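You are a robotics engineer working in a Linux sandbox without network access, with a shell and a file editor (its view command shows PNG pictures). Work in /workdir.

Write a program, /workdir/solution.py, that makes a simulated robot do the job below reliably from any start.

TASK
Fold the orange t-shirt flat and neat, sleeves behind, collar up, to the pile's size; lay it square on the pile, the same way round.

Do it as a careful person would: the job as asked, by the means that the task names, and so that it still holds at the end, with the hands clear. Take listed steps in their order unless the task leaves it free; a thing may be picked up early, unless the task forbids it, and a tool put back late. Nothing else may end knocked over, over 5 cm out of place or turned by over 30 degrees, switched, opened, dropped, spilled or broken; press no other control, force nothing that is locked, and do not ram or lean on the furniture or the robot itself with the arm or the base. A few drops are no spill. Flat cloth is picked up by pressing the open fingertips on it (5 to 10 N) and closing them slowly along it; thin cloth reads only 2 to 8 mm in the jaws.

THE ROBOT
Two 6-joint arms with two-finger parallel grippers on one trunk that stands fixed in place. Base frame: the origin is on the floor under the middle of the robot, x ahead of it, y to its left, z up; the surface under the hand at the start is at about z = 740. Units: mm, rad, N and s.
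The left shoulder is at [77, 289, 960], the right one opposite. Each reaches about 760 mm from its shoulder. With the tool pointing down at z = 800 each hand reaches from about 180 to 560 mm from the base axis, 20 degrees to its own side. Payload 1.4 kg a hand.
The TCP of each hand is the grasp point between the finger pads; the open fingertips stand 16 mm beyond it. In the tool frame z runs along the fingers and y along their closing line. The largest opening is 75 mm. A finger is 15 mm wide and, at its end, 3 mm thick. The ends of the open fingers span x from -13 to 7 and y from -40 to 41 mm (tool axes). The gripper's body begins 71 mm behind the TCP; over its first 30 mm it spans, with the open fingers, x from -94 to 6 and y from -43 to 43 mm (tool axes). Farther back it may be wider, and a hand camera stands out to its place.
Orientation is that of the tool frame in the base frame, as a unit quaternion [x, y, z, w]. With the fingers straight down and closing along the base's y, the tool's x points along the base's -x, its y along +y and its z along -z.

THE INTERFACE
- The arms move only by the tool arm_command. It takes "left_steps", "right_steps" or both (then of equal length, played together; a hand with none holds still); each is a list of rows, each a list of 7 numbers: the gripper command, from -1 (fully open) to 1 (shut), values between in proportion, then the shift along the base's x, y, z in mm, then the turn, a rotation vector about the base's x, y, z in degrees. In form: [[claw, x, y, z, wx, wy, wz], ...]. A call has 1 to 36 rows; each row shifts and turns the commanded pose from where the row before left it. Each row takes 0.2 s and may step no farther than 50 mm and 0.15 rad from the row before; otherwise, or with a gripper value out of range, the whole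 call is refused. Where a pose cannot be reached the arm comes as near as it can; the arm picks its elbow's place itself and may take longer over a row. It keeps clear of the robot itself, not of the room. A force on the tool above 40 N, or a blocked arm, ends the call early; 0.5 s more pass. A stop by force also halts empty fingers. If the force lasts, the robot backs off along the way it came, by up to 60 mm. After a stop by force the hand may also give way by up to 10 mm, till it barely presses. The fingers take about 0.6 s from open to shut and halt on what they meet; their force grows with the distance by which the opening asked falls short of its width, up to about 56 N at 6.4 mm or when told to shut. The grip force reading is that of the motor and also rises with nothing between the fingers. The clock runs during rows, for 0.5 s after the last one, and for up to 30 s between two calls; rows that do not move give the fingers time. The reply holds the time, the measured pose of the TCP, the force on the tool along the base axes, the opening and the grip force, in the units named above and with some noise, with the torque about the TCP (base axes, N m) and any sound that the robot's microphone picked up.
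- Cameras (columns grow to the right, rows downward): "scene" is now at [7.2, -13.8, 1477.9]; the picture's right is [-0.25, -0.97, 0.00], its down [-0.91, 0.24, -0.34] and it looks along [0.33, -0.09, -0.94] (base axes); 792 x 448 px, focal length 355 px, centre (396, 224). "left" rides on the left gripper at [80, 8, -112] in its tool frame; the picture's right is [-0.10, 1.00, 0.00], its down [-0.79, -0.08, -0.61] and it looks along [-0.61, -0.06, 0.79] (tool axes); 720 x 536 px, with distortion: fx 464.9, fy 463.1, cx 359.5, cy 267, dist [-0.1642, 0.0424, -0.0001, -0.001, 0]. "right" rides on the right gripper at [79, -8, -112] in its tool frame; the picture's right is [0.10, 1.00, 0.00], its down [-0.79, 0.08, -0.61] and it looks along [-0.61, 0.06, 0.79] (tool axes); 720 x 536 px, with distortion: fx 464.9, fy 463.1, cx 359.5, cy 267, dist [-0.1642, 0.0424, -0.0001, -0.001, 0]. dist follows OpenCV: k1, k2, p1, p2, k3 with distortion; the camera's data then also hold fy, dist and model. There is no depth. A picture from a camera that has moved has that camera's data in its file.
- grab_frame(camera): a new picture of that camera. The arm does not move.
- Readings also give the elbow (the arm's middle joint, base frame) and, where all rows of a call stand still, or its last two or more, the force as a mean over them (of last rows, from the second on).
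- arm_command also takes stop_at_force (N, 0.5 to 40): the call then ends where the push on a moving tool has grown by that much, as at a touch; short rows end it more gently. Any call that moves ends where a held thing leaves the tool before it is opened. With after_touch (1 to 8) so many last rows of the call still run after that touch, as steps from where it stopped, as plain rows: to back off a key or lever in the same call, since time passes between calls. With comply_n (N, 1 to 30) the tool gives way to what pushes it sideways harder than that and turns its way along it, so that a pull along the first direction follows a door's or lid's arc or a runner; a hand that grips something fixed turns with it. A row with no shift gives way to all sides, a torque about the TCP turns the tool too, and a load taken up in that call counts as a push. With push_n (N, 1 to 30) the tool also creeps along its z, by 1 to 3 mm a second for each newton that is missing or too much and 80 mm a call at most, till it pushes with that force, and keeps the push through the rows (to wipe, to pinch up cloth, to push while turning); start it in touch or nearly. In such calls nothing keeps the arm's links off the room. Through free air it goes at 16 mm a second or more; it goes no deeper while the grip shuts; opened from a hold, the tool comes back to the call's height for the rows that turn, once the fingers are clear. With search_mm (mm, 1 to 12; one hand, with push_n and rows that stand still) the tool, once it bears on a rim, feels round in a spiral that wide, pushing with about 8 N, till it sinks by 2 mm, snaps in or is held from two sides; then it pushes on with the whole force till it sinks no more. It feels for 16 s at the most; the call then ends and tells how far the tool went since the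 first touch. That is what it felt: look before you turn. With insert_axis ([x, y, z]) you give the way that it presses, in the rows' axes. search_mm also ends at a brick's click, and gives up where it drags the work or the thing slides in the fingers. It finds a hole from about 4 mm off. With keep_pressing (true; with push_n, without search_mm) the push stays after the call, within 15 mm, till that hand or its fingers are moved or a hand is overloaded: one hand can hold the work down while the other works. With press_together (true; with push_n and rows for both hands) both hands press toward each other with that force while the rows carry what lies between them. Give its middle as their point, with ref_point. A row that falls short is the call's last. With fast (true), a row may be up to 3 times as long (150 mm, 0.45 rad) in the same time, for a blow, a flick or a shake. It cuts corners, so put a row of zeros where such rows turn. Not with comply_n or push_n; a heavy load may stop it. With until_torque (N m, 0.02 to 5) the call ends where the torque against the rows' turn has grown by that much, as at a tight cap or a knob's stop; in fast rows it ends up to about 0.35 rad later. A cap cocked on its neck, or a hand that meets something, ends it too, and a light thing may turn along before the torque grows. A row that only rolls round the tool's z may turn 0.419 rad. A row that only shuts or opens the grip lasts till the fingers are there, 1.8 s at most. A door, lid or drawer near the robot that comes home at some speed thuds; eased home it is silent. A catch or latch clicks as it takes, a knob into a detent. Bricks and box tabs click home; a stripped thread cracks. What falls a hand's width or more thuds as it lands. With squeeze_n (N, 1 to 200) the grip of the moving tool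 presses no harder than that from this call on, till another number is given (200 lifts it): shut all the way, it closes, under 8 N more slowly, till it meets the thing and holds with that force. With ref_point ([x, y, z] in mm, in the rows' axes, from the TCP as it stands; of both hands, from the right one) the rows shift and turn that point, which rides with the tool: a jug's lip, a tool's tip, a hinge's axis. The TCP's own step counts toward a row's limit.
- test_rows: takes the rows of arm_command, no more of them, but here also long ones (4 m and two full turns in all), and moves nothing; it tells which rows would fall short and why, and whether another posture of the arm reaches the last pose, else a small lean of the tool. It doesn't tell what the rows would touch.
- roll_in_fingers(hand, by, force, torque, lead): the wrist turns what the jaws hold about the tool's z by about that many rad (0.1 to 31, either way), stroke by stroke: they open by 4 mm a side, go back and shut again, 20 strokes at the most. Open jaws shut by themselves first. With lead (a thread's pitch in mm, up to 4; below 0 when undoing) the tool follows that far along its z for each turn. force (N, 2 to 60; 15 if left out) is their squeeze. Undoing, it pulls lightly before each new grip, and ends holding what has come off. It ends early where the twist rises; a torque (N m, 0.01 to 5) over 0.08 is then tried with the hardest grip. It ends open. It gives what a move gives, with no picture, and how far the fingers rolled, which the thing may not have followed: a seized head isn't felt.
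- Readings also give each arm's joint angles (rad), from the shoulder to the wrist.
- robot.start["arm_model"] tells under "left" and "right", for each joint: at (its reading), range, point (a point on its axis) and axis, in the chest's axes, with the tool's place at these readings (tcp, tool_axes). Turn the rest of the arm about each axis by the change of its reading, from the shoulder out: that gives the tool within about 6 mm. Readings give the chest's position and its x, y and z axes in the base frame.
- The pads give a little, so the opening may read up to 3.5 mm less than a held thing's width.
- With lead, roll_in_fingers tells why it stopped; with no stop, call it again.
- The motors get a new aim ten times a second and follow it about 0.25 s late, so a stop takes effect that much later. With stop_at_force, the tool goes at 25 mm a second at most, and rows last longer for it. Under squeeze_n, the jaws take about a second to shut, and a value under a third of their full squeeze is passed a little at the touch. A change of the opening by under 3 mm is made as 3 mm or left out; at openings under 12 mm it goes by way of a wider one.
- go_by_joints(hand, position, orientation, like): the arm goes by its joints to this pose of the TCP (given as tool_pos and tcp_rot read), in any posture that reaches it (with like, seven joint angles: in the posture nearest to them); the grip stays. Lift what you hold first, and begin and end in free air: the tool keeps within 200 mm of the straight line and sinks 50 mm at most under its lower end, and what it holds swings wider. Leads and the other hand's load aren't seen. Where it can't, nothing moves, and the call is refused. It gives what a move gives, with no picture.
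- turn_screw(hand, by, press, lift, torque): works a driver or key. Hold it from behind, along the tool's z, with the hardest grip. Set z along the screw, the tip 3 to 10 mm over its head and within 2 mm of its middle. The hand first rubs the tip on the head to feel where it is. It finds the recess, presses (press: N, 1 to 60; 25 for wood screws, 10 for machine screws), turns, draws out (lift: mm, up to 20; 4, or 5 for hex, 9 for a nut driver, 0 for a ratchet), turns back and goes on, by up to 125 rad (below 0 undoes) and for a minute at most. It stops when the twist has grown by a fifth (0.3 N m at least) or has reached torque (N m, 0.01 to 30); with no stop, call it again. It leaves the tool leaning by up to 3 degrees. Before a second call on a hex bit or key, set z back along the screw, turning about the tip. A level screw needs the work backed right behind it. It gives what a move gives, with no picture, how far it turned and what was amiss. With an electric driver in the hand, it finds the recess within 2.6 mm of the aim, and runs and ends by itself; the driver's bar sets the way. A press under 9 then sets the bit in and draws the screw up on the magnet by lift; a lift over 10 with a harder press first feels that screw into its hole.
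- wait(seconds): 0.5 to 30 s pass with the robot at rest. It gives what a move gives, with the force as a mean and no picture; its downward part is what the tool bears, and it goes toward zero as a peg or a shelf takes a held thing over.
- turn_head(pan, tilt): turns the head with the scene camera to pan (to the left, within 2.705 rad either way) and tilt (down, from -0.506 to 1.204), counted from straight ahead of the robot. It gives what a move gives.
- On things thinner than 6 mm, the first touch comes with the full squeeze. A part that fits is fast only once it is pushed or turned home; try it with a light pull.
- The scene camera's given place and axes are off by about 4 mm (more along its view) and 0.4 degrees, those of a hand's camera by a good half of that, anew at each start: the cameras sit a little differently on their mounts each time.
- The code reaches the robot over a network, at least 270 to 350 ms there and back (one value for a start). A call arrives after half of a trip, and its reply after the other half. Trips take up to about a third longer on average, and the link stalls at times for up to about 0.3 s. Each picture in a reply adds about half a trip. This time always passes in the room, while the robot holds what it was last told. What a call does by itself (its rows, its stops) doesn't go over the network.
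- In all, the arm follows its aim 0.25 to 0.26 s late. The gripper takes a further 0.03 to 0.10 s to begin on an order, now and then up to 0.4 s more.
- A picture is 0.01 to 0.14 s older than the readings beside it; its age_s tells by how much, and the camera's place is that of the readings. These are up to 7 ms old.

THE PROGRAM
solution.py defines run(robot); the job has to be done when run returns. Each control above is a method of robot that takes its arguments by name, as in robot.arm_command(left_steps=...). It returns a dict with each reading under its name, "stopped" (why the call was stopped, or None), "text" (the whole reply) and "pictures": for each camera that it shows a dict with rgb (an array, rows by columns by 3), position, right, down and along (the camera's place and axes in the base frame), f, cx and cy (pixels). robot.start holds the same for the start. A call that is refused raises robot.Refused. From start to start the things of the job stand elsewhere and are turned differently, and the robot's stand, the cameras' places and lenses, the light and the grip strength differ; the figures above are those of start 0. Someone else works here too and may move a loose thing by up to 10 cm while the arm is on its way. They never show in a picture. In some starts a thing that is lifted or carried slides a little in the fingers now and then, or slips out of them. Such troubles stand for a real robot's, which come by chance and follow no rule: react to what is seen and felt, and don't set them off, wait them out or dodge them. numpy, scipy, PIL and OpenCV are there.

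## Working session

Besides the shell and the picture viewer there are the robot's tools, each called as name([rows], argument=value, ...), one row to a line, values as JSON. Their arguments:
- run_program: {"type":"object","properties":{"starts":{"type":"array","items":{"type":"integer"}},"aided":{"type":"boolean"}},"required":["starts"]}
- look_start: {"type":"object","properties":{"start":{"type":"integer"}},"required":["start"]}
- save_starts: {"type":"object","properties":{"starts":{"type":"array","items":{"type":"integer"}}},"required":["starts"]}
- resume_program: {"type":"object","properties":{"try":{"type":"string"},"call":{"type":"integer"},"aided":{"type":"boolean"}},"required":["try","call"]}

Start 0 reads:
time: 0.0
left_tool_pos: [319.9, 92.5, 953.5]
left_tcp_rot: [0.003, 1.0, -0.007, 0.001]
left_ft_force: [-0.1, -0.1, 0.3]
left_moment: [0.0, 0.03, 0.04]
left_width: 75.0
left_finger_force: 0.1
left_joint angles: [0.595, 0.363, 0.0, 1.499, 1.271, 1.56, 0.59]
left_elbow: [154.1, 236.1, 1207.0]
right_tool_pos: [354.6, -175.3, 952.4]
right_tcp_rot: [0.0, 1.0, 0.006, 0.004]
right_ft_force: [0.0, -0.4, 0.3]
right_moment: [0.0, 0.01, -0.01]
right_width: 75.0
right_finger_force: 0.0
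right_joint angles: [0.349, 0.335, 0.0, 1.541, 1.255, 1.562, 0.349]
right_elbow: [160.2, -262.9, 1209.0]
chest position: [-0.0, -0.1, 960.1]
chest axes: [[1.0, -0.0004, 0.0], [0.0004, 1.0, 0.0], [0.0, 0.0, 1.0]]
head pan, tilt: [-0.253, 1.218]
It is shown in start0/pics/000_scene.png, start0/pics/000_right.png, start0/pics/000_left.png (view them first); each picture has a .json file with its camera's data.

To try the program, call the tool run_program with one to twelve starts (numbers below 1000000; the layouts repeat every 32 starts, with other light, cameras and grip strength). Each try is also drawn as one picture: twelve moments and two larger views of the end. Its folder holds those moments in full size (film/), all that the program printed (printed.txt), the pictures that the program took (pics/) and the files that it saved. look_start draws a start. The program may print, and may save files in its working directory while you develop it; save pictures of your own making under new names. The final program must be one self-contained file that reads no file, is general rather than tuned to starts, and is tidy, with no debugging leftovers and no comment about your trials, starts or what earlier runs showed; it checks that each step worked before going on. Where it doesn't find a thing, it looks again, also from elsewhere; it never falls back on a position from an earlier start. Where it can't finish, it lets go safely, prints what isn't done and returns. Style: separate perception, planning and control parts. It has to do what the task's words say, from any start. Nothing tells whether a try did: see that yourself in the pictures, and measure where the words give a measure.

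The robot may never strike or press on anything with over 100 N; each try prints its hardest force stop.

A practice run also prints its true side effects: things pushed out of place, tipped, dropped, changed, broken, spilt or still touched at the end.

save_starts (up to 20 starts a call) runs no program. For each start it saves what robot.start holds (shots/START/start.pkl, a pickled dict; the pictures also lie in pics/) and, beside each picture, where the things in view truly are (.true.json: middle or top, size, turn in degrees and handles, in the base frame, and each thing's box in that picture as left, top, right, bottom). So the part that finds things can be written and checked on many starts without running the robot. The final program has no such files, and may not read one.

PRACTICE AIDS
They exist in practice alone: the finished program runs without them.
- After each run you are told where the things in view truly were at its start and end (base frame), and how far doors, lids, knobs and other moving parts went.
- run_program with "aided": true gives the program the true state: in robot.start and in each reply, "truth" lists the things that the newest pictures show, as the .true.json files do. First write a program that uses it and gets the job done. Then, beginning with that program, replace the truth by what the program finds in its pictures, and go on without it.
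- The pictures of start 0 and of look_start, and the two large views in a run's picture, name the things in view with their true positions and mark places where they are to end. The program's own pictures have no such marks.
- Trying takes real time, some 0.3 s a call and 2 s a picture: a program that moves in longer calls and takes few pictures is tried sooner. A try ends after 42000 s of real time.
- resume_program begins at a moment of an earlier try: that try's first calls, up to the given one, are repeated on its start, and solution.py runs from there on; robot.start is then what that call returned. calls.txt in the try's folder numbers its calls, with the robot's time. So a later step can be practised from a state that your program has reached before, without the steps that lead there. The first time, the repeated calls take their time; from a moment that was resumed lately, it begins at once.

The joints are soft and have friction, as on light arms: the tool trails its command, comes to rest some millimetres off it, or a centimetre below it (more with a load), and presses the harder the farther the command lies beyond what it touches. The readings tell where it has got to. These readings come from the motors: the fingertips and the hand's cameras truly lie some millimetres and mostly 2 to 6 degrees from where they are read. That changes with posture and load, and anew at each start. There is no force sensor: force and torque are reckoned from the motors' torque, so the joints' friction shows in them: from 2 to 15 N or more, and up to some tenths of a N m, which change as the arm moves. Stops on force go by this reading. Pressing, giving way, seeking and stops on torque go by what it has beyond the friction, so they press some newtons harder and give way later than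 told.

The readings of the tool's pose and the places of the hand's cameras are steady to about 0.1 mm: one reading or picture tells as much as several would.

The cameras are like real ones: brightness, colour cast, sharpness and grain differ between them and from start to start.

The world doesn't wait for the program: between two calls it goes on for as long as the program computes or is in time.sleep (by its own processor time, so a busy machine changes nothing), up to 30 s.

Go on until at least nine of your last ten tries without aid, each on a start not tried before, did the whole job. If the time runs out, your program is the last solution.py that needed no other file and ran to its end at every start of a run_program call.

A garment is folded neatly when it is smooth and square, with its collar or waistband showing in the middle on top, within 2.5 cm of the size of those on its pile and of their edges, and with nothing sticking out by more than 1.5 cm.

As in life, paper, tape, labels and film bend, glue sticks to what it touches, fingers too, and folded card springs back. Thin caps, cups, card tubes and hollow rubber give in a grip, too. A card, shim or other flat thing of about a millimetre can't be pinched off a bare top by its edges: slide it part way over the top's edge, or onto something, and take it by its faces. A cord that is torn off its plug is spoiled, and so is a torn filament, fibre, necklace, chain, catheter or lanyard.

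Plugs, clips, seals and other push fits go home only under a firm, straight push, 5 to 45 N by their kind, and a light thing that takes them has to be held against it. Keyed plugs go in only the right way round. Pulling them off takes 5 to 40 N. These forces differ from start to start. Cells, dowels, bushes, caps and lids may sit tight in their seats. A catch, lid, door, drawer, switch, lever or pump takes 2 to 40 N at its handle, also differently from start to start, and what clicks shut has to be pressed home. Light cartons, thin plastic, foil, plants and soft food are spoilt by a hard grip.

```bash
cd /workdir; ls -laR . | head -50; cat start0/pics/*.json; nproc; free -g; python3 -c "import cv2, scipy, numpy; print(cv2.__version__, scipy.__version__, numpy.__version__)"
```

```text
.:
total 16
drwxr-xr-x  4 agent agent 4096 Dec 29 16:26 .
drwxr-xr-x 22 root  root  4096 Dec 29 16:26 ..
drwxr-xr-x  2 agent agent 4096 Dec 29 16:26 pics
drwxr-xr-x  3 agent agent 4096 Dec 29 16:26 start0

./pics:
total 8
drwxr-xr-x 2 agent agent 4096 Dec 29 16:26 .
drwxr-xr-x 4 agent agent 4096 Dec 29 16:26 ..

./start0:
total 12
drwxr-xr-x 3 agent agent 4096 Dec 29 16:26 .
drwxr-xr-x 4 agent agent 4096 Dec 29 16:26 ..
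drwxr-xr-x 2 agent agent 4096 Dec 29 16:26 pics

./start0/pics:
total 1440
drwxr-xr-x 2 agent agent   4096 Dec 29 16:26 .
drwxr-xr-x 3 agent agent   4096 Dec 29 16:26 ..
-rw-r--r-- 1 agent agent    277 Jan  1  1970 000_left.json
-rw-r--r-- 1 agent agent 523093 Jan  1  1970 000_left.png
-rw-r--r-- 1 agent agent    276 Jan  1  1970 000_right.json
-rw-r--r-- 1 agent agent 413093 Jan  1  1970 000_right.png
-rw-r--r-- 1 agent agent    195 Jan  1  1970 000_scene.json
-rw-r--r-- 1 agent agent 513493 Jan  1  1970 000_scene.png
{"position": [240.4, 102.4, 1063.4], "right": [0.1047, 0.9945, -0.0122], "down": [0.7844, -0.0751, 0.6157], "along": [0.6113, -0.0739, -0.7879], "f": 464.9, "cx": 359.5, "cy": 267.0, "fy": 463.1, "dist": [-0.1642, 0.0424, -0.0001, -0.001, 0], "model": "radial", "age_s": 0.098}{"position": [273.6, -184.0, 1064.5], "right": [-0.0965, 0.9953, 0.0112], "down": [0.7821, 0.0689, 0.6193], "along": [0.6156, 0.0685, -0.7851], "f": 464.9, "cx": 359.5, "cy": 267.0, "fy": 463.1, "dist": [-0.1642, 0.0424, -0.0001, -0.001, 0], "model": "radial", "age_s": 0.115}{"position": [7.2, -13.8, 1477.9], "right": [-0.2505, -0.9681, 0.0], "down": [-0.9088, 0.2351, -0.3446], "along": [0.3336, -0.0863, -0.9388], "f": 355.0, "cx": 396.0, "cy": 224.0, "age_s": 0.111}2
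               total        used        free      shared  buff/cache   available
Mem:               3           0           3           0           0           3
Swap:              0           0           0
4.12.0 1.16.1 2.3.5
```

View /workdir/start0/pics/000_scene.png

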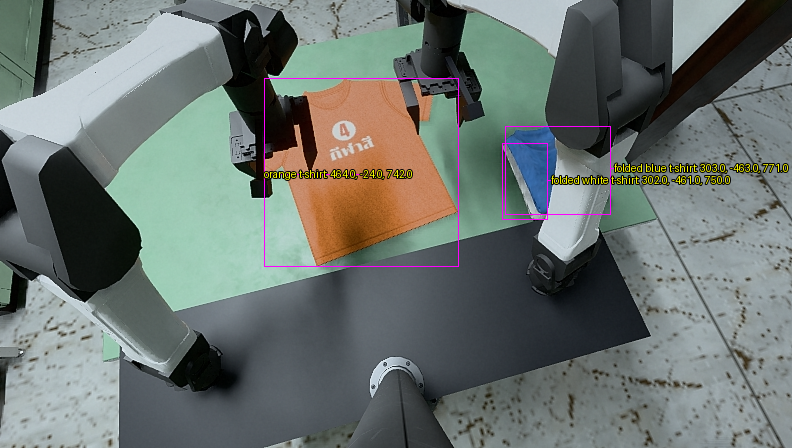

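View /workdir/start0/pics/000_left.png

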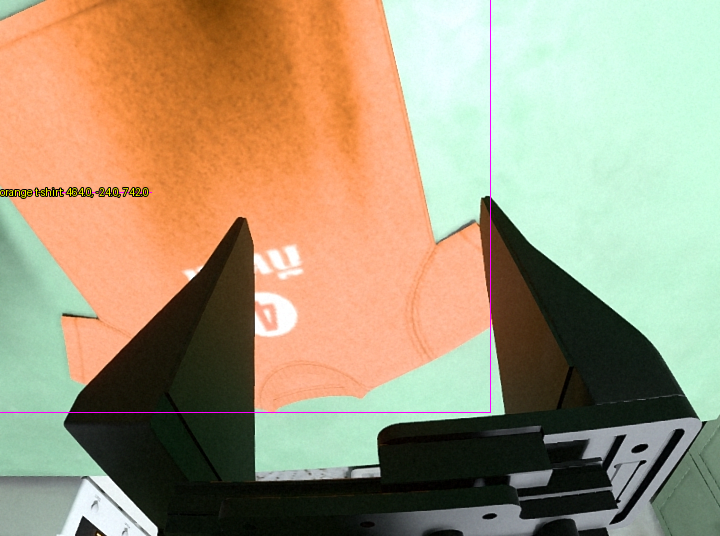

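View /workdir/start0/pics/000_right.png

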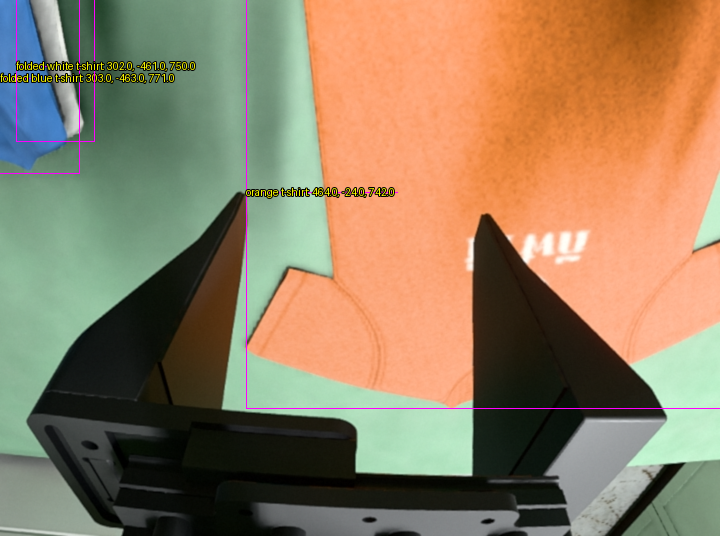

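save_starts(starts=[0,1,2,3,4,5,6,7,8,9,10,11,12,13,14,15])

```text
shots/0: start.pkl, pics/000_scene.true.json, pics/000_right.true.json, pics/000_left.true.json
shots/1: start.pkl, pics/000_scene.true.json, pics/000_right.true.json, pics/000_left.true.json
shots/2: start.pkl, pics/000_scene.true.json, pics/000_right.true.json, pics/000_left.true.json
shots/3: start.pkl, pics/000_scene.true.json, pics/000_right.true.json, pics/000_left.true.json
shots/4: start.pkl, pics/000_scene.true.json, pics/000_right.true.json, pics/000_left.true.json
shots/5: start.pkl, pics/000_scene.true.json, pics/000_right.true.json, pics/000_left.true.json
shots/6: start.pkl, pics/000_scene.true.json, pics/000_right.true.json, pics/000_left.true.json
shots/7: start.pkl, pics/000_scene.true.json, pics/000_right.true.json, pics/000_left.true.json
shots/8: start.pkl, pics/000_scene.true.json, pics/000_right.true.json, pics/000_left.true.json
shots/9: start.pkl, pics/000_scene.true.json, pics/000_right.true.json, pics/000_left.true.json
shots/10: start.pkl, pics/000_scene.true.json, pics/000_right.true.json, pics/000_left.true.json
shots/11: start.pkl, pics/000_scene.true.json, pics/000_right.true.json, pics/000_left.true.json
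shots/12: start.pkl, pics/000_scene.true.json, pics/000_right.true.json, pics/000_left.true.json
shots/13: start.pkl, pics/000_scene.true.json, pics/000_right.true.json, pics/000_left.true.json
shots/14: start.pkl, pics/000_scene.true.json, pics/000_right.true.json, pics/000_left.true.json
shots/15: start.pkl, pics/000_scene.true.json, pics/000_right.true.json, pics/000_left.true.json
```

look_start(start=1)

```text
time: 0.0
left_tool_pos: [301.7, 146.0, 986.8]
left_tcp_rot: [0.002, 1.0, 0.002, 0.005]
left_ft_force: [-0.2, 0.5, 0.7]
left_moment: [0.01, 0.0, -0.01]
left_width: 75.0
left_finger_force: 0.0
left_joint angles: [0.497, 0.194, 0.0, 1.583, 1.358, 1.578, 0.494]
left_elbow: [121.9, 266.0, 1219.0]
right_tool_pos: [313.3, -117.8, 952.7]
right_tcp_rot: [-0.002, 1.0, -0.001, 0.004]
right_ft_force: [0.2, 0.2, -0.1]
right_moment: [0.01, -0.02, 0.0]
right_width: 75.0
right_finger_force: 0.1
right_joint angles: [0.553, 0.291, 0.0, 1.597, 1.246, 1.576, 0.548]
right_elbow: [142.0, -250.0, 1213.0]
chest position: [-0.0, -0.1, 959.9]
chest axes: [[1.0, -0.0004, 0.0], [0.0004, 1.0, 0.0], [0.0, 0.0, 1.0]]
head pan, tilt: [0.286, 1.171]
pictures: runs/002_start1/pics/000_scene.png, runs/002_start1/pics/000_right.png, runs/002_start1/pics/000_left.png
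```

```bash
cd /workdir; cat shots/0/pics/000_scene.true.json; echo; python3 -c "
import pickle, json
d=pickle.load(open('shots/0/start.pkl','rb'))
for k,v in d.items():
    if k=='pictures':
        for c,p in v.items(): print(c,{a:(b if a!='rgb' else b.shape) for a,b in p.items()})
    else: print(k, ':', v)
for s in range(16):
    t=json.load(open(f'shots/{s}/pics/000_scene.true.json'))
    print(s, t)
"
python3 -c "
from PIL import Image
for k in range(2):
    W=Image.new('RGB',(792*2,448*4))
    for i in range(8):
        W.paste(Image.open(f'/workdir/shots/{k*8+i}/pics/000_scene.png'),((i%2)*792,(i//2)*448))
    W.save(f'/tmp/m{k}.png')
"
```

```text
{"time_s": 0.0, "things": [{"name": "orange t-shirt", "centre": [464.0, -24.0, 742.0], "corners": [[257.0, -220.0, 742.0], [612.0, -259.0, 743.0], [544.0, 241.0, 743.0], [212.0, 110.0, 742.0]], "top_z": 748.0, "own_corners": [[212.0, 110.0, 742.0], [257.0, -220.0, 742.0], [612.0, -259.0, 743.0], [544.0, 241.0, 743.0]], "lies_open": 1.0, "neck": [665.0, 3.0, 742.0], "box": [264, 78, 458, 266]}, {"name": "folded blue t-shirt", "centre": [303.0, -463.0, 771.0], "size": [189.0, 229.0, 21.0], "yaw": -90.0, "tilt": 0, "foot_top_z": [761.0, 782.0], "box": [505, 126, 610, 214]}, {"name": "folded white t-shirt", "centre": [302.0, -461.0, 750.0], "size": [189.0, 229.0, 21.0], "yaw": -92.0, "tilt": 0, "foot_top_z": [738.0, 762.0], "box": [502, 143, 547, 219]}]}
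stopped : None
text : time: 0.0
left_tool_pos: [319.9, 92.5, 953.5]
left_tcp_rot: [0.003, 1.0, -0.007, 0.001]
left_ft_force: [-0.1, -0.1, 0.3]
left_moment: [0.0, 0.03, 0.04]
left_width: 75.0
left_finger_force: 0.1
left_joint angles: [0.595, 0.363, 0.0, 1.499, 1.271, 1.56, 0.59]
left_elbow: [154.1, 236.1, 1207.0]
right_tool_pos: [354.6, -175.3, 952.4]
right_tcp_rot: [0.0, 1.0, 0.006, 0.004]
right_ft_force: [0.0, -0.4, 0.3]
right_moment: [0.0, 0.01, -0.01]
right_width: 75.0
right_finger_force: 0.0
right_joint angles: [0.349, 0.335, 0.0, 1.541, 1.255, 1.562, 0.349]
right_elbow: [160.2, -262.9, 1209.0]
chest position: [-0.0, -0.1, 960.1]
chest axes: [[1.0, -0.0004, 0.0], [0.0004, 1.0, 0.0], [0.0, 0.0, 1.0]]
head pan, tilt: [-0.253, 1.218]
time : 0.0
left_tool_pos : [319.9, 92.5, 953.5]
left_tcp_rot : [0.003, 1.0, -0.007, 0.001]
left_ft_force : [-0.1, -0.1, 0.3]
left_moment : [0.0, 0.03, 0.04]
left_width : 75.0
left_finger_force : 0.1
left_joint angles : [0.595, 0.363, 0.0, 1.499, 1.271, 1.56, 0.59]
left_elbow : [154.1, 236.1, 1207.0]
right_tool_pos : [354.6, -175.3, 952.4]
right_tcp_rot : [0.0, 1.0, 0.006, 0.004]
right_ft_force : [0.0, -0.4, 0.3]
right_moment : [0.0, 0.01, -0.01]
right_width : 75.0
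right_finger_force : 0.0
right_joint angles : [0.349, 0.335, 0.0, 1.541, 1.255, 1.562, 0.349]
right_elbow : [160.2, -262.9, 1209.0]
chest position : [-0.0, -0.1, 960.1]
chest axes : [[1.0, -0.0004, 0.0], [0.0004, 1.0, 0.0], [0.0, 0.0, 1.0]]
head pan, tilt : [-0.253, 1.218]
scene {'position': array([   7.2,  -13.8, 1477.9]), 'right': array([-0.2505, -0.9681,  0.    ]), 'down': array([-0.9088,  0.2351, -0.3446]), 'along': array([ 0.3336, -0.0863, -0.9388]), 'f': 355.0, 'cx': 396.0, 'cy': 224.0, 'age_s': 0.111, 'rgb': (448, 792, 3)}
right {'position': array([ 273.6, -184. , 1064.5]), 'right': array([-0.0965,  0.9953,  0.0112]), 'down': array([0.7821, 0.0689, 0.6193]), 'along': array([ 0.6156,  0.0685, -0.7851]), 'f': 464.9, 'cx': 359.5, 'cy': 267.0, 'fy': 463.1, 'dist': array([-1.642e-01,  4.240e-02, -1.000e-04, -1.000e-03,  0.000e+00]), 'model': 'radial', 'age_s': 0.115, 'rgb': (536, 720, 3)}
left {'position': array([ 240.4,  102.4, 1063.4]), 'right': array([ 0.1047,  0.9945, -0.0122]), 'down': array([ 0.7844, -0.0751,  0.6157]), 'along': array([ 0.6113, -0.0739, -0.7879]), 'f': 464.9, 'cx': 359.5, 'cy': 267.0, 'fy': 463.1, 'dist': array([-1.642e-01,  4.240e-02, -1.000e-04, -1.000e-03,  0.000e+00]), 'model': 'radial', 'age_s': 0.098, 'rgb': (536, 720, 3)}
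arm_model : {'left': {'at': [0.59498, 0.3639, 0.0, 1.49854, 1.27008, 1.56102, 0.58957], 'range': [[-2.58309, 3.01942], [-1.53589, 2.05949], [0.0, 0.0], [0.03491, 3.05433], [-1.53589, 1.53589], [0.03491, 3.10669], [-2.05949, 2.05949]], 'point': [[60.0, 300.0, -40.9], [76.5, 288.8, 0.0], [76.5, 288.8, 0.0], [154.4, 236.1, 246.7], [363.0, 94.9, 233.7], [396.2, 72.4, 160.1], [363.6, 94.1, 124.4]], 'axis': [[0.0, 0.0, -1.0], [0.5605, 0.8281, 0.0], [0.0, 0.0, 0.0], [0.5605, 0.8281, 0.0], [0.5605, 0.8281, 0.0], [0.8281, -0.5605, 0.009], [-0.002, 0.0131, 0.9999]], 'slides': [False, False, False, False, False, False, False], 'tcp': [319.9, 92.6, -6.6], 'tool_axes': [[-1.0, 0.0055, -0.0021], [0.0055, 0.9999, -0.0131], [0.002, -0.0131, -0.9999]]}, 'right': {'at': [0.34976, 0.33441, 0.0, 1.54165, 1.25524, 1.56242, 0.34924], 'range': [[-2.58309, 3.01942], [-1.53589, 2.05949], [0.0, 0.0], [0.03491, 3.05433], [-1.53589, 1.53589], [0.03491, 3.10669], [-2.05949, 2.05949]], 'point': [[60.0, -300.0, -40.9], [78.8, -293.1, 0.0], [78.8, -293.1, 0.0], [160.2, -263.4, 249.4], [396.6, -177.2, 233.0], [434.5, -163.4, 159.4], [397.6, -176.5, 123.7]], 'axis': [[0.0, 0.0, 1.0], [-0.3427, 0.9394, 0.0], [0.0, 0.0, 0.0], [-0.3427, 0.9394, 0.0], [-0.3427, 0.9394, 0.0], [-0.9394, -0.3427, -0.0103], [0.0068, 0.0114, -0.9999]], 'slides': [False, False, False, False, False, False, False], 'tcp': [354.5, -175.0, -7.6], 'tool_axes': [[-1.0, -0.0005, -0.0068], [-0.0006, 0.9999, 0.0114], [0.0068, 0.0114, -0.9999]]}}
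0 {'time_s': 0.0, 'things': [{'name': 'orange t-shirt', 'centre': [464.0, -24.0, 742.0], 'corners': [[257.0, -220.0, 742.0], [612.0, -259.0, 743.0], [544.0, 241.0, 743.0], [212.0, 110.0, 742.0]], 'top_z': 748.0, 'own_corners': [[212.0, 110.0, 742.0], [257.0, -220.0, 742.0], [612.0, -259.0, 743.0], [544.0, 241.0, 743.0]], 'lies_open': 1.0, 'neck': [665.0, 3.0, 742.0], 'box': [264, 78, 458, 266]}, {'name': 'folded blue t-shirt', 'centre': [303.0, -463.0, 771.0], 'size': [189.0, 229.0, 21.0], 'yaw': -90.0, 'tilt': 0, 'foot_top_z': [761.0, 782.0], 'box': [505, 126, 610, 214]}, {'name': 'folded white t-shirt', 'centre': [302.0, -461.0, 750.0], 'size': [189.0, 229.0, 21.0], 'yaw': -92.0, 'tilt': 0, 'foot_top_z': [738.0, 762.0], 'box': [502, 143, 547, 219]}]}
1 {'time_s': 0.0, 'things': [{'name': 'orange t-shirt', 'centre': [482.0, 81.0, 742.0], 'corners': [[553.0, -187.0, 743.0], [637.0, 310.0, 743.0], [282.0, 284.0, 742.0], [226.0, -45.0, 742.0]], 'top_z': 748.0, 'own_corners': [[282.0, 284.0, 742.0], [226.0, -45.0, 742.0], [553.0, -187.0, 743.0], [637.0, 310.0, 743.0]], 'lies_open': 1.0, 'neck': [682.0, 47.0, 742.0], 'box': [333, 119, 497, 263]}, {'name': 'folded blue t-shirt', 'centre': [368.0, -380.0, 771.0], 'size': [189.0, 229.0, 21.0], 'yaw': -91.0, 'tilt': 0, 'foot_top_z': [761.0, 782.0], 'box': [541, 204, 614, 293]}, {'name': 'folded white t-shirt', 'centre': [366.0, -378.0, 750.0], 'size': [189.0, 229.0, 21.0], 'yaw': -94.0, 'tilt': 0, 'foot_top_z': [738.0, 762.0], 'box': [533, 210, 601, 296]}]}
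2 {'time_s': 0.0, 'things': [{'name': 'orange t-shirt', 'centre': [510.0, 138.0, 742.0], 'corners': [[614.0, -120.0, 743.0], [636.0, 385.0, 743.0], [286.0, 314.0, 742.0], [272.0, -19.0, 742.0]], 'top_z': 748.0, 'own_corners': [[286.0, 314.0, 742.0], [272.0, -19.0, 742.0], [614.0, -120.0, 743.0], [636.0, 385.0, 743.0]], 'lies_open': 1.0, 'neck': [713.0, 129.0, 742.0], 'box': [309, 103, 506, 274]}, {'name': 'folded blue t-shirt', 'centre': [395.0, -276.0, 771.0], 'size': [189.0, 229.0, 21.0], 'yaw': -75.0, 'tilt': 0, 'foot_top_z': [761.0, 782.0], 'box': [531, 206, 630, 302]}, {'name': 'folded white t-shirt', 'centre': [394.0, -267.0, 750.0], 'size': [189.0, 229.0, 21.0], 'yaw': -78.0, 'tilt': 0, 'foot_top_z': [738.0, 762.0], 'box': [527, 216, 620, 308]}]}
3 {'time_s': 0.0, 'things': [{'name': 'orange t-shirt', 'centre': [537.0, 82.0, 742.0], 'corners': [[642.0, -175.0, 743.0], [662.0, 329.0, 743.0], [313.0, 257.0, 742.0], [299.0, -75.0, 742.0]], 'top_z': 748.0, 'own_corners': [[313.0, 257.0, 742.0], [299.0, -75.0, 742.0], [642.0, -175.0, 743.0], [662.0, 329.0, 743.0]], 'lies_open': 1.0, 'neck': [740.0, 73.0, 742.0], 'box': [356, 152, 480, 286]}, {'name': 'folded blue t-shirt', 'centre': [407.0, -243.0, 771.0], 'size': [189.0, 229.0, 21.0], 'yaw': -99.0, 'tilt': 0, 'foot_top_z': [761.0, 782.0], 'box': [493, 230, 574, 318]}, {'name': 'folded white t-shirt', 'centre': [405.0, -245.0, 750.0], 'size': [189.0, 229.0, 21.0], 'yaw': -101.0, 'tilt': 0, 'foot_top_z': [738.0, 762.0], 'box': [487, 271, 549, 321]}]}
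4 {'time_s': 0.0, 'things': [{'name': 'orange t-shirt', 'centre': [424.0, 20.0, 742.0], 'corners': [[530.0, -237.0, 743.0], [548.0, 268.0, 743.0], [199.0, 194.0, 742.0], [187.0, -139.0, 742.0]], 'top_z': 748.0, 'own_corners': [[199.0, 194.0, 742.0], [187.0, -139.0, 742.0], [530.0, -237.0, 743.0], [548.0, 268.0, 743.0]], 'lies_open': 1.0, 'neck': [627.0, 12.0, 742.0], 'box': [323, 100, 544, 295]}, {'name': 'folded blue t-shirt', 'centre': [435.0, -399.0, 771.0], 'size': [189.0, 229.0, 21.0], 'yaw': -93.0, 'tilt': 0, 'foot_top_z': [761.0, 782.0], 'box': [579, 161, 668, 259]}, {'name': 'folded white t-shirt', 'centre': [433.0, -399.0, 750.0], 'size': [189.0, 229.0, 21.0], 'yaw': -95.0, 'tilt': 0, 'foot_top_z': [738.0, 762.0], 'box': [569, 191, 653, 265]}]}
5 {'time_s': 0.0, 'things': [{'name': 'orange t-shirt', 'centre': [489.0, 18.0, 742.0], 'corners': [[293.0, -189.0, 742.0], [649.0, -208.0, 743.0], [554.0, 287.0, 743.0], [230.0, 138.0, 742.0]], 'top_z': 748.0, 'own_corners': [[230.0, 138.0, 742.0], [293.0, -189.0, 742.0], [649.0, -208.0, 743.0], [554.0, 287.0, 743.0]], 'lies_open': 1.0, 'neck': [688.0, 56.0, 742.0], 'box': [285, 109, 471, 272]}, {'name': 'folded blue t-shirt', 'centre': [482.0, -393.0, 771.0], 'size': [189.0, 229.0, 21.0], 'yaw': -107.0, 'tilt': 0, 'foot_top_z': [761.0, 782.0], 'box': [506, 129, 580, 208]}, {'name': 'folded white t-shirt', 'centre': [480.0, -389.0, 750.0], 'size': [189.0, 229.0, 21.0], 'yaw': -110.0, 'tilt': 0, 'foot_top_z': [738.0, 762.0], 'box': [499, 182, 568, 215]}]}
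6 {'time_s': 0.0, 'things': [{'name': 'orange t-shirt', 'centre': [462.0, 21.0, 742.0], 'corners': [[241.0, -159.0, 742.0], [592.0, -224.0, 743.0], [561.0, 280.0, 743.0], [221.0, 173.0, 742.0]], 'top_z': 748.0, 'own_corners': [[221.0, 173.0, 742.0], [241.0, -159.0, 742.0], [592.0, -224.0, 743.0], [561.0, 280.0, 743.0]], 'lies_open': 1.0, 'neck': [665.0, 33.0, 742.0], 'box': [313, 145, 479, 312]}, {'name': 'folded blue t-shirt', 'centre': [299.0, -353.0, 771.0], 'size': [189.0, 229.0, 21.0], 'yaw': -94.0, 'tilt': 0, 'foot_top_z': [761.0, 782.0], 'box': [511, 225, 602, 322]}, {'name': 'folded white t-shirt', 'centre': [297.0, -354.0, 750.0], 'size': [189.0, 229.0, 21.0], 'yaw': -96.0, 'tilt': 0, 'foot_top_z': [738.0, 762.0], 'box': [507, 235, 590, 324]}]}
7 {'time_s': 0.0, 'things': [{'name': 'orange t-shirt', 'centre': [489.0, 106.0, 742.0], 'corners': [[265.0, -71.0, 742.0], [615.0, -141.0, 743.0], [593.0, 363.0, 743.0], [250.0, 262.0, 742.0]], 'top_z': 748.0, 'own_corners': [[250.0, 262.0, 742.0], [265.0, -71.0, 742.0], [615.0, -141.0, 743.0], [593.0, 363.0, 743.0]], 'lies_open': 1.0, 'neck': [692.0, 115.0, 742.0], 'box': [330, 106, 515, 278]}, {'name': 'folded blue t-shirt', 'centre': [515.0, -362.0, 771.0], 'size': [189.0, 229.0, 21.0], 'yaw': -98.0, 'tilt': 0, 'foot_top_z': [761.0, 782.0], 'box': [578, 167, 670, 267]}, {'name': 'folded white t-shirt', 'centre': [513.0, -364.0, 750.0], 'size': [189.0, 229.0, 21.0], 'yaw': -101.0, 'tilt': 0, 'foot_top_z': [738.0, 762.0], 'box': [569, 173, 646, 271]}]}
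8 {'time_s': 0.0, 'things': [{'name': 'orange t-shirt', 'centre': [496.0, -72.0, 742.0], 'corners': [[582.0, -335.0, 743.0], [638.0, 166.0, 743.0], [284.0, 119.0, 742.0], [248.0, -212.0, 742.0]], 'top_z': 749.0, 'own_corners': [[284.0, 119.0, 742.0], [248.0, -212.0, 742.0], [582.0, -335.0, 743.0], [638.0, 166.0, 743.0]], 'lies_open': 1.0, 'neck': [698.0, -94.0, 742.0], 'box': [328, 124, 475, 263]}, {'name': 'folded blue t-shirt', 'centre': [443.0, -500.0, 771.0], 'size': [189.0, 229.0, 21.0], 'yaw': -113.0, 'tilt': 0, 'foot_top_z': [761.0, 782.0], 'box': [512, 140, 579, 213]}, {'name': 'folded white t-shirt', 'centre': [441.0, -492.0, 750.0], 'size': [189.0, 229.0, 21.0], 'yaw': -116.0, 'tilt': 0, 'foot_top_z': [738.0, 762.0], 'box': [506, 175, 569, 218]}]}
9 {'time_s': 0.0, 'things': [{'name': 'orange t-shirt', 'centre': [452.0, 33.0, 742.0], 'corners': [[226.0, -141.0, 742.0], [575.0, -216.0, 743.0], [559.0, 289.0, 743.0], [216.0, 192.0, 742.0]], 'top_z': 748.0, 'own_corners': [[216.0, 192.0, 742.0], [226.0, -141.0, 742.0], [575.0, -216.0, 743.0], [559.0, 289.0, 743.0]], 'lies_open': 1.0, 'neck': [655.0, 39.0, 742.0], 'box': [284, 118, 433, 262]}, {'name': 'folded blue t-shirt', 'centre': [343.0, -400.0, 771.0], 'size': [189.0, 229.0, 21.0], 'yaw': -120.0, 'tilt': 0, 'foot_top_z': [761.0, 782.0], 'box': [481, 155, 554, 235]}, {'name': 'folded white t-shirt', 'centre': [342.0, -392.0, 750.0], 'size': [189.0, 229.0, 21.0], 'yaw': -122.0, 'tilt': 0, 'foot_top_z': [738.0, 762.0], 'box': [475, 161, 534, 239]}]}
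10 {'time_s': 0.0, 'things': [{'name': 'orange t-shirt', 'centre': [451.0, 2.0, 742.0], 'corners': [[492.0, -272.0, 743.0], [631.0, 213.0, 743.0], [274.0, 226.0, 742.0], [182.0, -94.0, 742.0]], 'top_z': 748.0, 'own_corners': [[274.0, 226.0, 742.0], [182.0, -94.0, 742.0], [492.0, -272.0, 743.0], [631.0, 213.0, 743.0]], 'lies_open': 1.0, 'neck': [646.0, -54.0, 742.0], 'box': [336, 101, 528, 259]}, {'name': 'folded blue t-shirt', 'centre': [342.0, -426.0, 771.0], 'size': [189.0, 229.0, 21.0], 'yaw': -82.0, 'tilt': 0, 'foot_top_z': [761.0, 782.0], 'box': [551, 187, 632, 269]}, {'name': 'folded white t-shirt', 'centre': [342.0, -418.0, 750.0], 'size': [189.0, 229.0, 21.0], 'yaw': -85.0, 'tilt': 0, 'foot_top_z': [738.0, 762.0], 'box': [546, 195, 622, 274]}]}
11 {'time_s': 0.0, 'things': [{'name': 'orange t-shirt', 'centre': [578.0, 107.0, 742.0], 'corners': [[374.0, -93.0, 742.0], [730.0, -125.0, 743.0], [654.0, 373.0, 743.0], [324.0, 236.0, 742.0]], 'top_z': 748.0, 'own_corners': [[324.0, 236.0, 742.0], [374.0, -93.0, 742.0], [730.0, -125.0, 743.0], [654.0, 373.0, 743.0]], 'lies_open': 1.0, 'neck': [779.0, 137.0, 742.0], 'box': [370, 85, 544, 257]}, {'name': 'folded blue t-shirt', 'centre': [503.0, -341.0, 771.0], 'size': [189.0, 229.0, 21.0], 'yaw': -77.0, 'tilt': 0, 'foot_top_z': [761.0, 782.0], 'box': [611, 199, 708, 306]}, {'name': 'folded white t-shirt', 'centre': [502.0, -332.0, 750.0], 'size': [189.0, 229.0, 21.0], 'yaw': -80.0, 'tilt': 0, 'foot_top_z': [738.0, 762.0], 'box': [606, 207, 695, 312]}]}
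12 {'time_s': 0.0, 'things': [{'name': 'orange t-shirt', 'centre': [482.0, 161.0, 742.0], 'corners': [[561.0, -105.0, 743.0], [631.0, 395.0, 743.0], [276.0, 358.0, 742.0], [230.0, 28.0, 742.0]], 'top_z': 748.0, 'own_corners': [[276.0, 358.0, 742.0], [230.0, 28.0, 742.0], [561.0, -105.0, 743.0], [631.0, 395.0, 743.0]], 'lies_open': 1.0, 'neck': [683.0, 133.0, 742.0], 'box': [388, 154, 562, 299]}, {'name': 'folded blue t-shirt', 'centre': [363.0, -308.0, 771.0], 'size': [189.0, 229.0, 21.0], 'yaw': -102.0, 'tilt': 0, 'foot_top_z': [761.0, 782.0], 'box': [550, 306, 662, 423]}, {'name': 'folded white t-shirt', 'centre': [361.0, -308.0, 750.0], 'size': [189.0, 229.0, 21.0], 'yaw': -105.0, 'tilt': 0, 'foot_top_z': [738.0, 762.0], 'box': [542, 308, 598, 419]}]}
13 {'time_s': 0.0, 'things': [{'name': 'orange t-shirt', 'centre': [438.0, -16.0, 742.0], 'corners': [[203.0, -177.0, 742.0], [547.0, -271.0, 743.0], [559.0, 233.0, 743.0], [211.0, 156.0, 742.0]], 'top_z': 748.0, 'own_corners': [[211.0, 156.0, 742.0], [203.0, -177.0, 742.0], [547.0, -271.0, 743.0], [559.0, 233.0, 743.0]], 'lies_open': 1.0, 'neck': [641.0, -21.0, 742.0], 'box': [349, 130, 516, 281]}, {'name': 'folded blue t-shirt', 'centre': [293.0, -383.0, 771.0], 'size': [189.0, 229.0, 21.0], 'yaw': -85.0, 'tilt': 0, 'foot_top_z': [761.0, 782.0], 'box': [525, 214, 606, 300]}, {'name': 'folded white t-shirt', 'centre': [294.0, -377.0, 750.0], 'size': [189.0, 229.0, 21.0], 'yaw': -88.0, 'tilt': 0, 'foot_top_z': [738.0, 762.0], 'box': [521, 223, 537, 294]}]}
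14 {'time_s': 0.0, 'things': [{'name': 'orange t-shirt', 'centre': [473.0, 27.0, 742.0], 'corners': [[551.0, -239.0, 743.0], [622.0, 261.0, 743.0], [267.0, 225.0, 742.0], [220.0, -105.0, 742.0]], 'top_z': 748.0, 'own_corners': [[267.0, 225.0, 742.0], [220.0, -105.0, 742.0], [551.0, -239.0, 743.0], [622.0, 261.0, 743.0]], 'lies_open': 1.0, 'neck': [674.0, -2.0, 742.0], 'box': [348, 99, 527, 263]}, {'name': 'folded blue t-shirt', 'centre': [390.0, -400.0, 771.0], 'size': [189.0, 229.0, 21.0], 'yaw': -115.0, 'tilt': 0, 'foot_top_z': [761.0, 782.0], 'box': [553, 183, 655, 284]}, {'name': 'folded white t-shirt', 'centre': [389.0, -391.0, 750.0], 'size': [189.0, 229.0, 21.0], 'yaw': -118.0, 'tilt': 0, 'foot_top_z': [738.0, 762.0], 'box': [545, 187, 607, 285]}]}
15 {'time_s': 0.0, 'things': [{'name': 'orange t-shirt', 'centre': [501.0, 125.0, 742.0], 'corners': [[271.0, -43.0, 742.0], [618.0, -127.0, 743.0], [614.0, 378.0, 743.0], [269.0, 290.0, 742.0]], 'top_z': 748.0, 'own_corners': [[269.0, 290.0, 742.0], [271.0, -43.0, 742.0], [618.0, -127.0, 743.0], [614.0, 378.0, 743.0]], 'lies_open': 1.0, 'neck': [704.0, 126.0, 742.0], 'box': [385, 116, 549, 262]}, {'name': 'folded blue t-shirt', 'centre': [437.0, -388.0, 771.0], 'size': [189.0, 229.0, 21.0], 'yaw': -96.0, 'tilt': 0, 'foot_top_z': [761.0, 782.0], 'box': [582, 244, 681, 347]}, {'name': 'folded white t-shirt', 'centre': [436.0, -390.0, 750.0], 'size': [189.0, 229.0, 21.0], 'yaw': -98.0, 'tilt': 0, 'foot_top_z': [738.0, 762.0], 'box': [573, 246, 635, 346]}]}
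```

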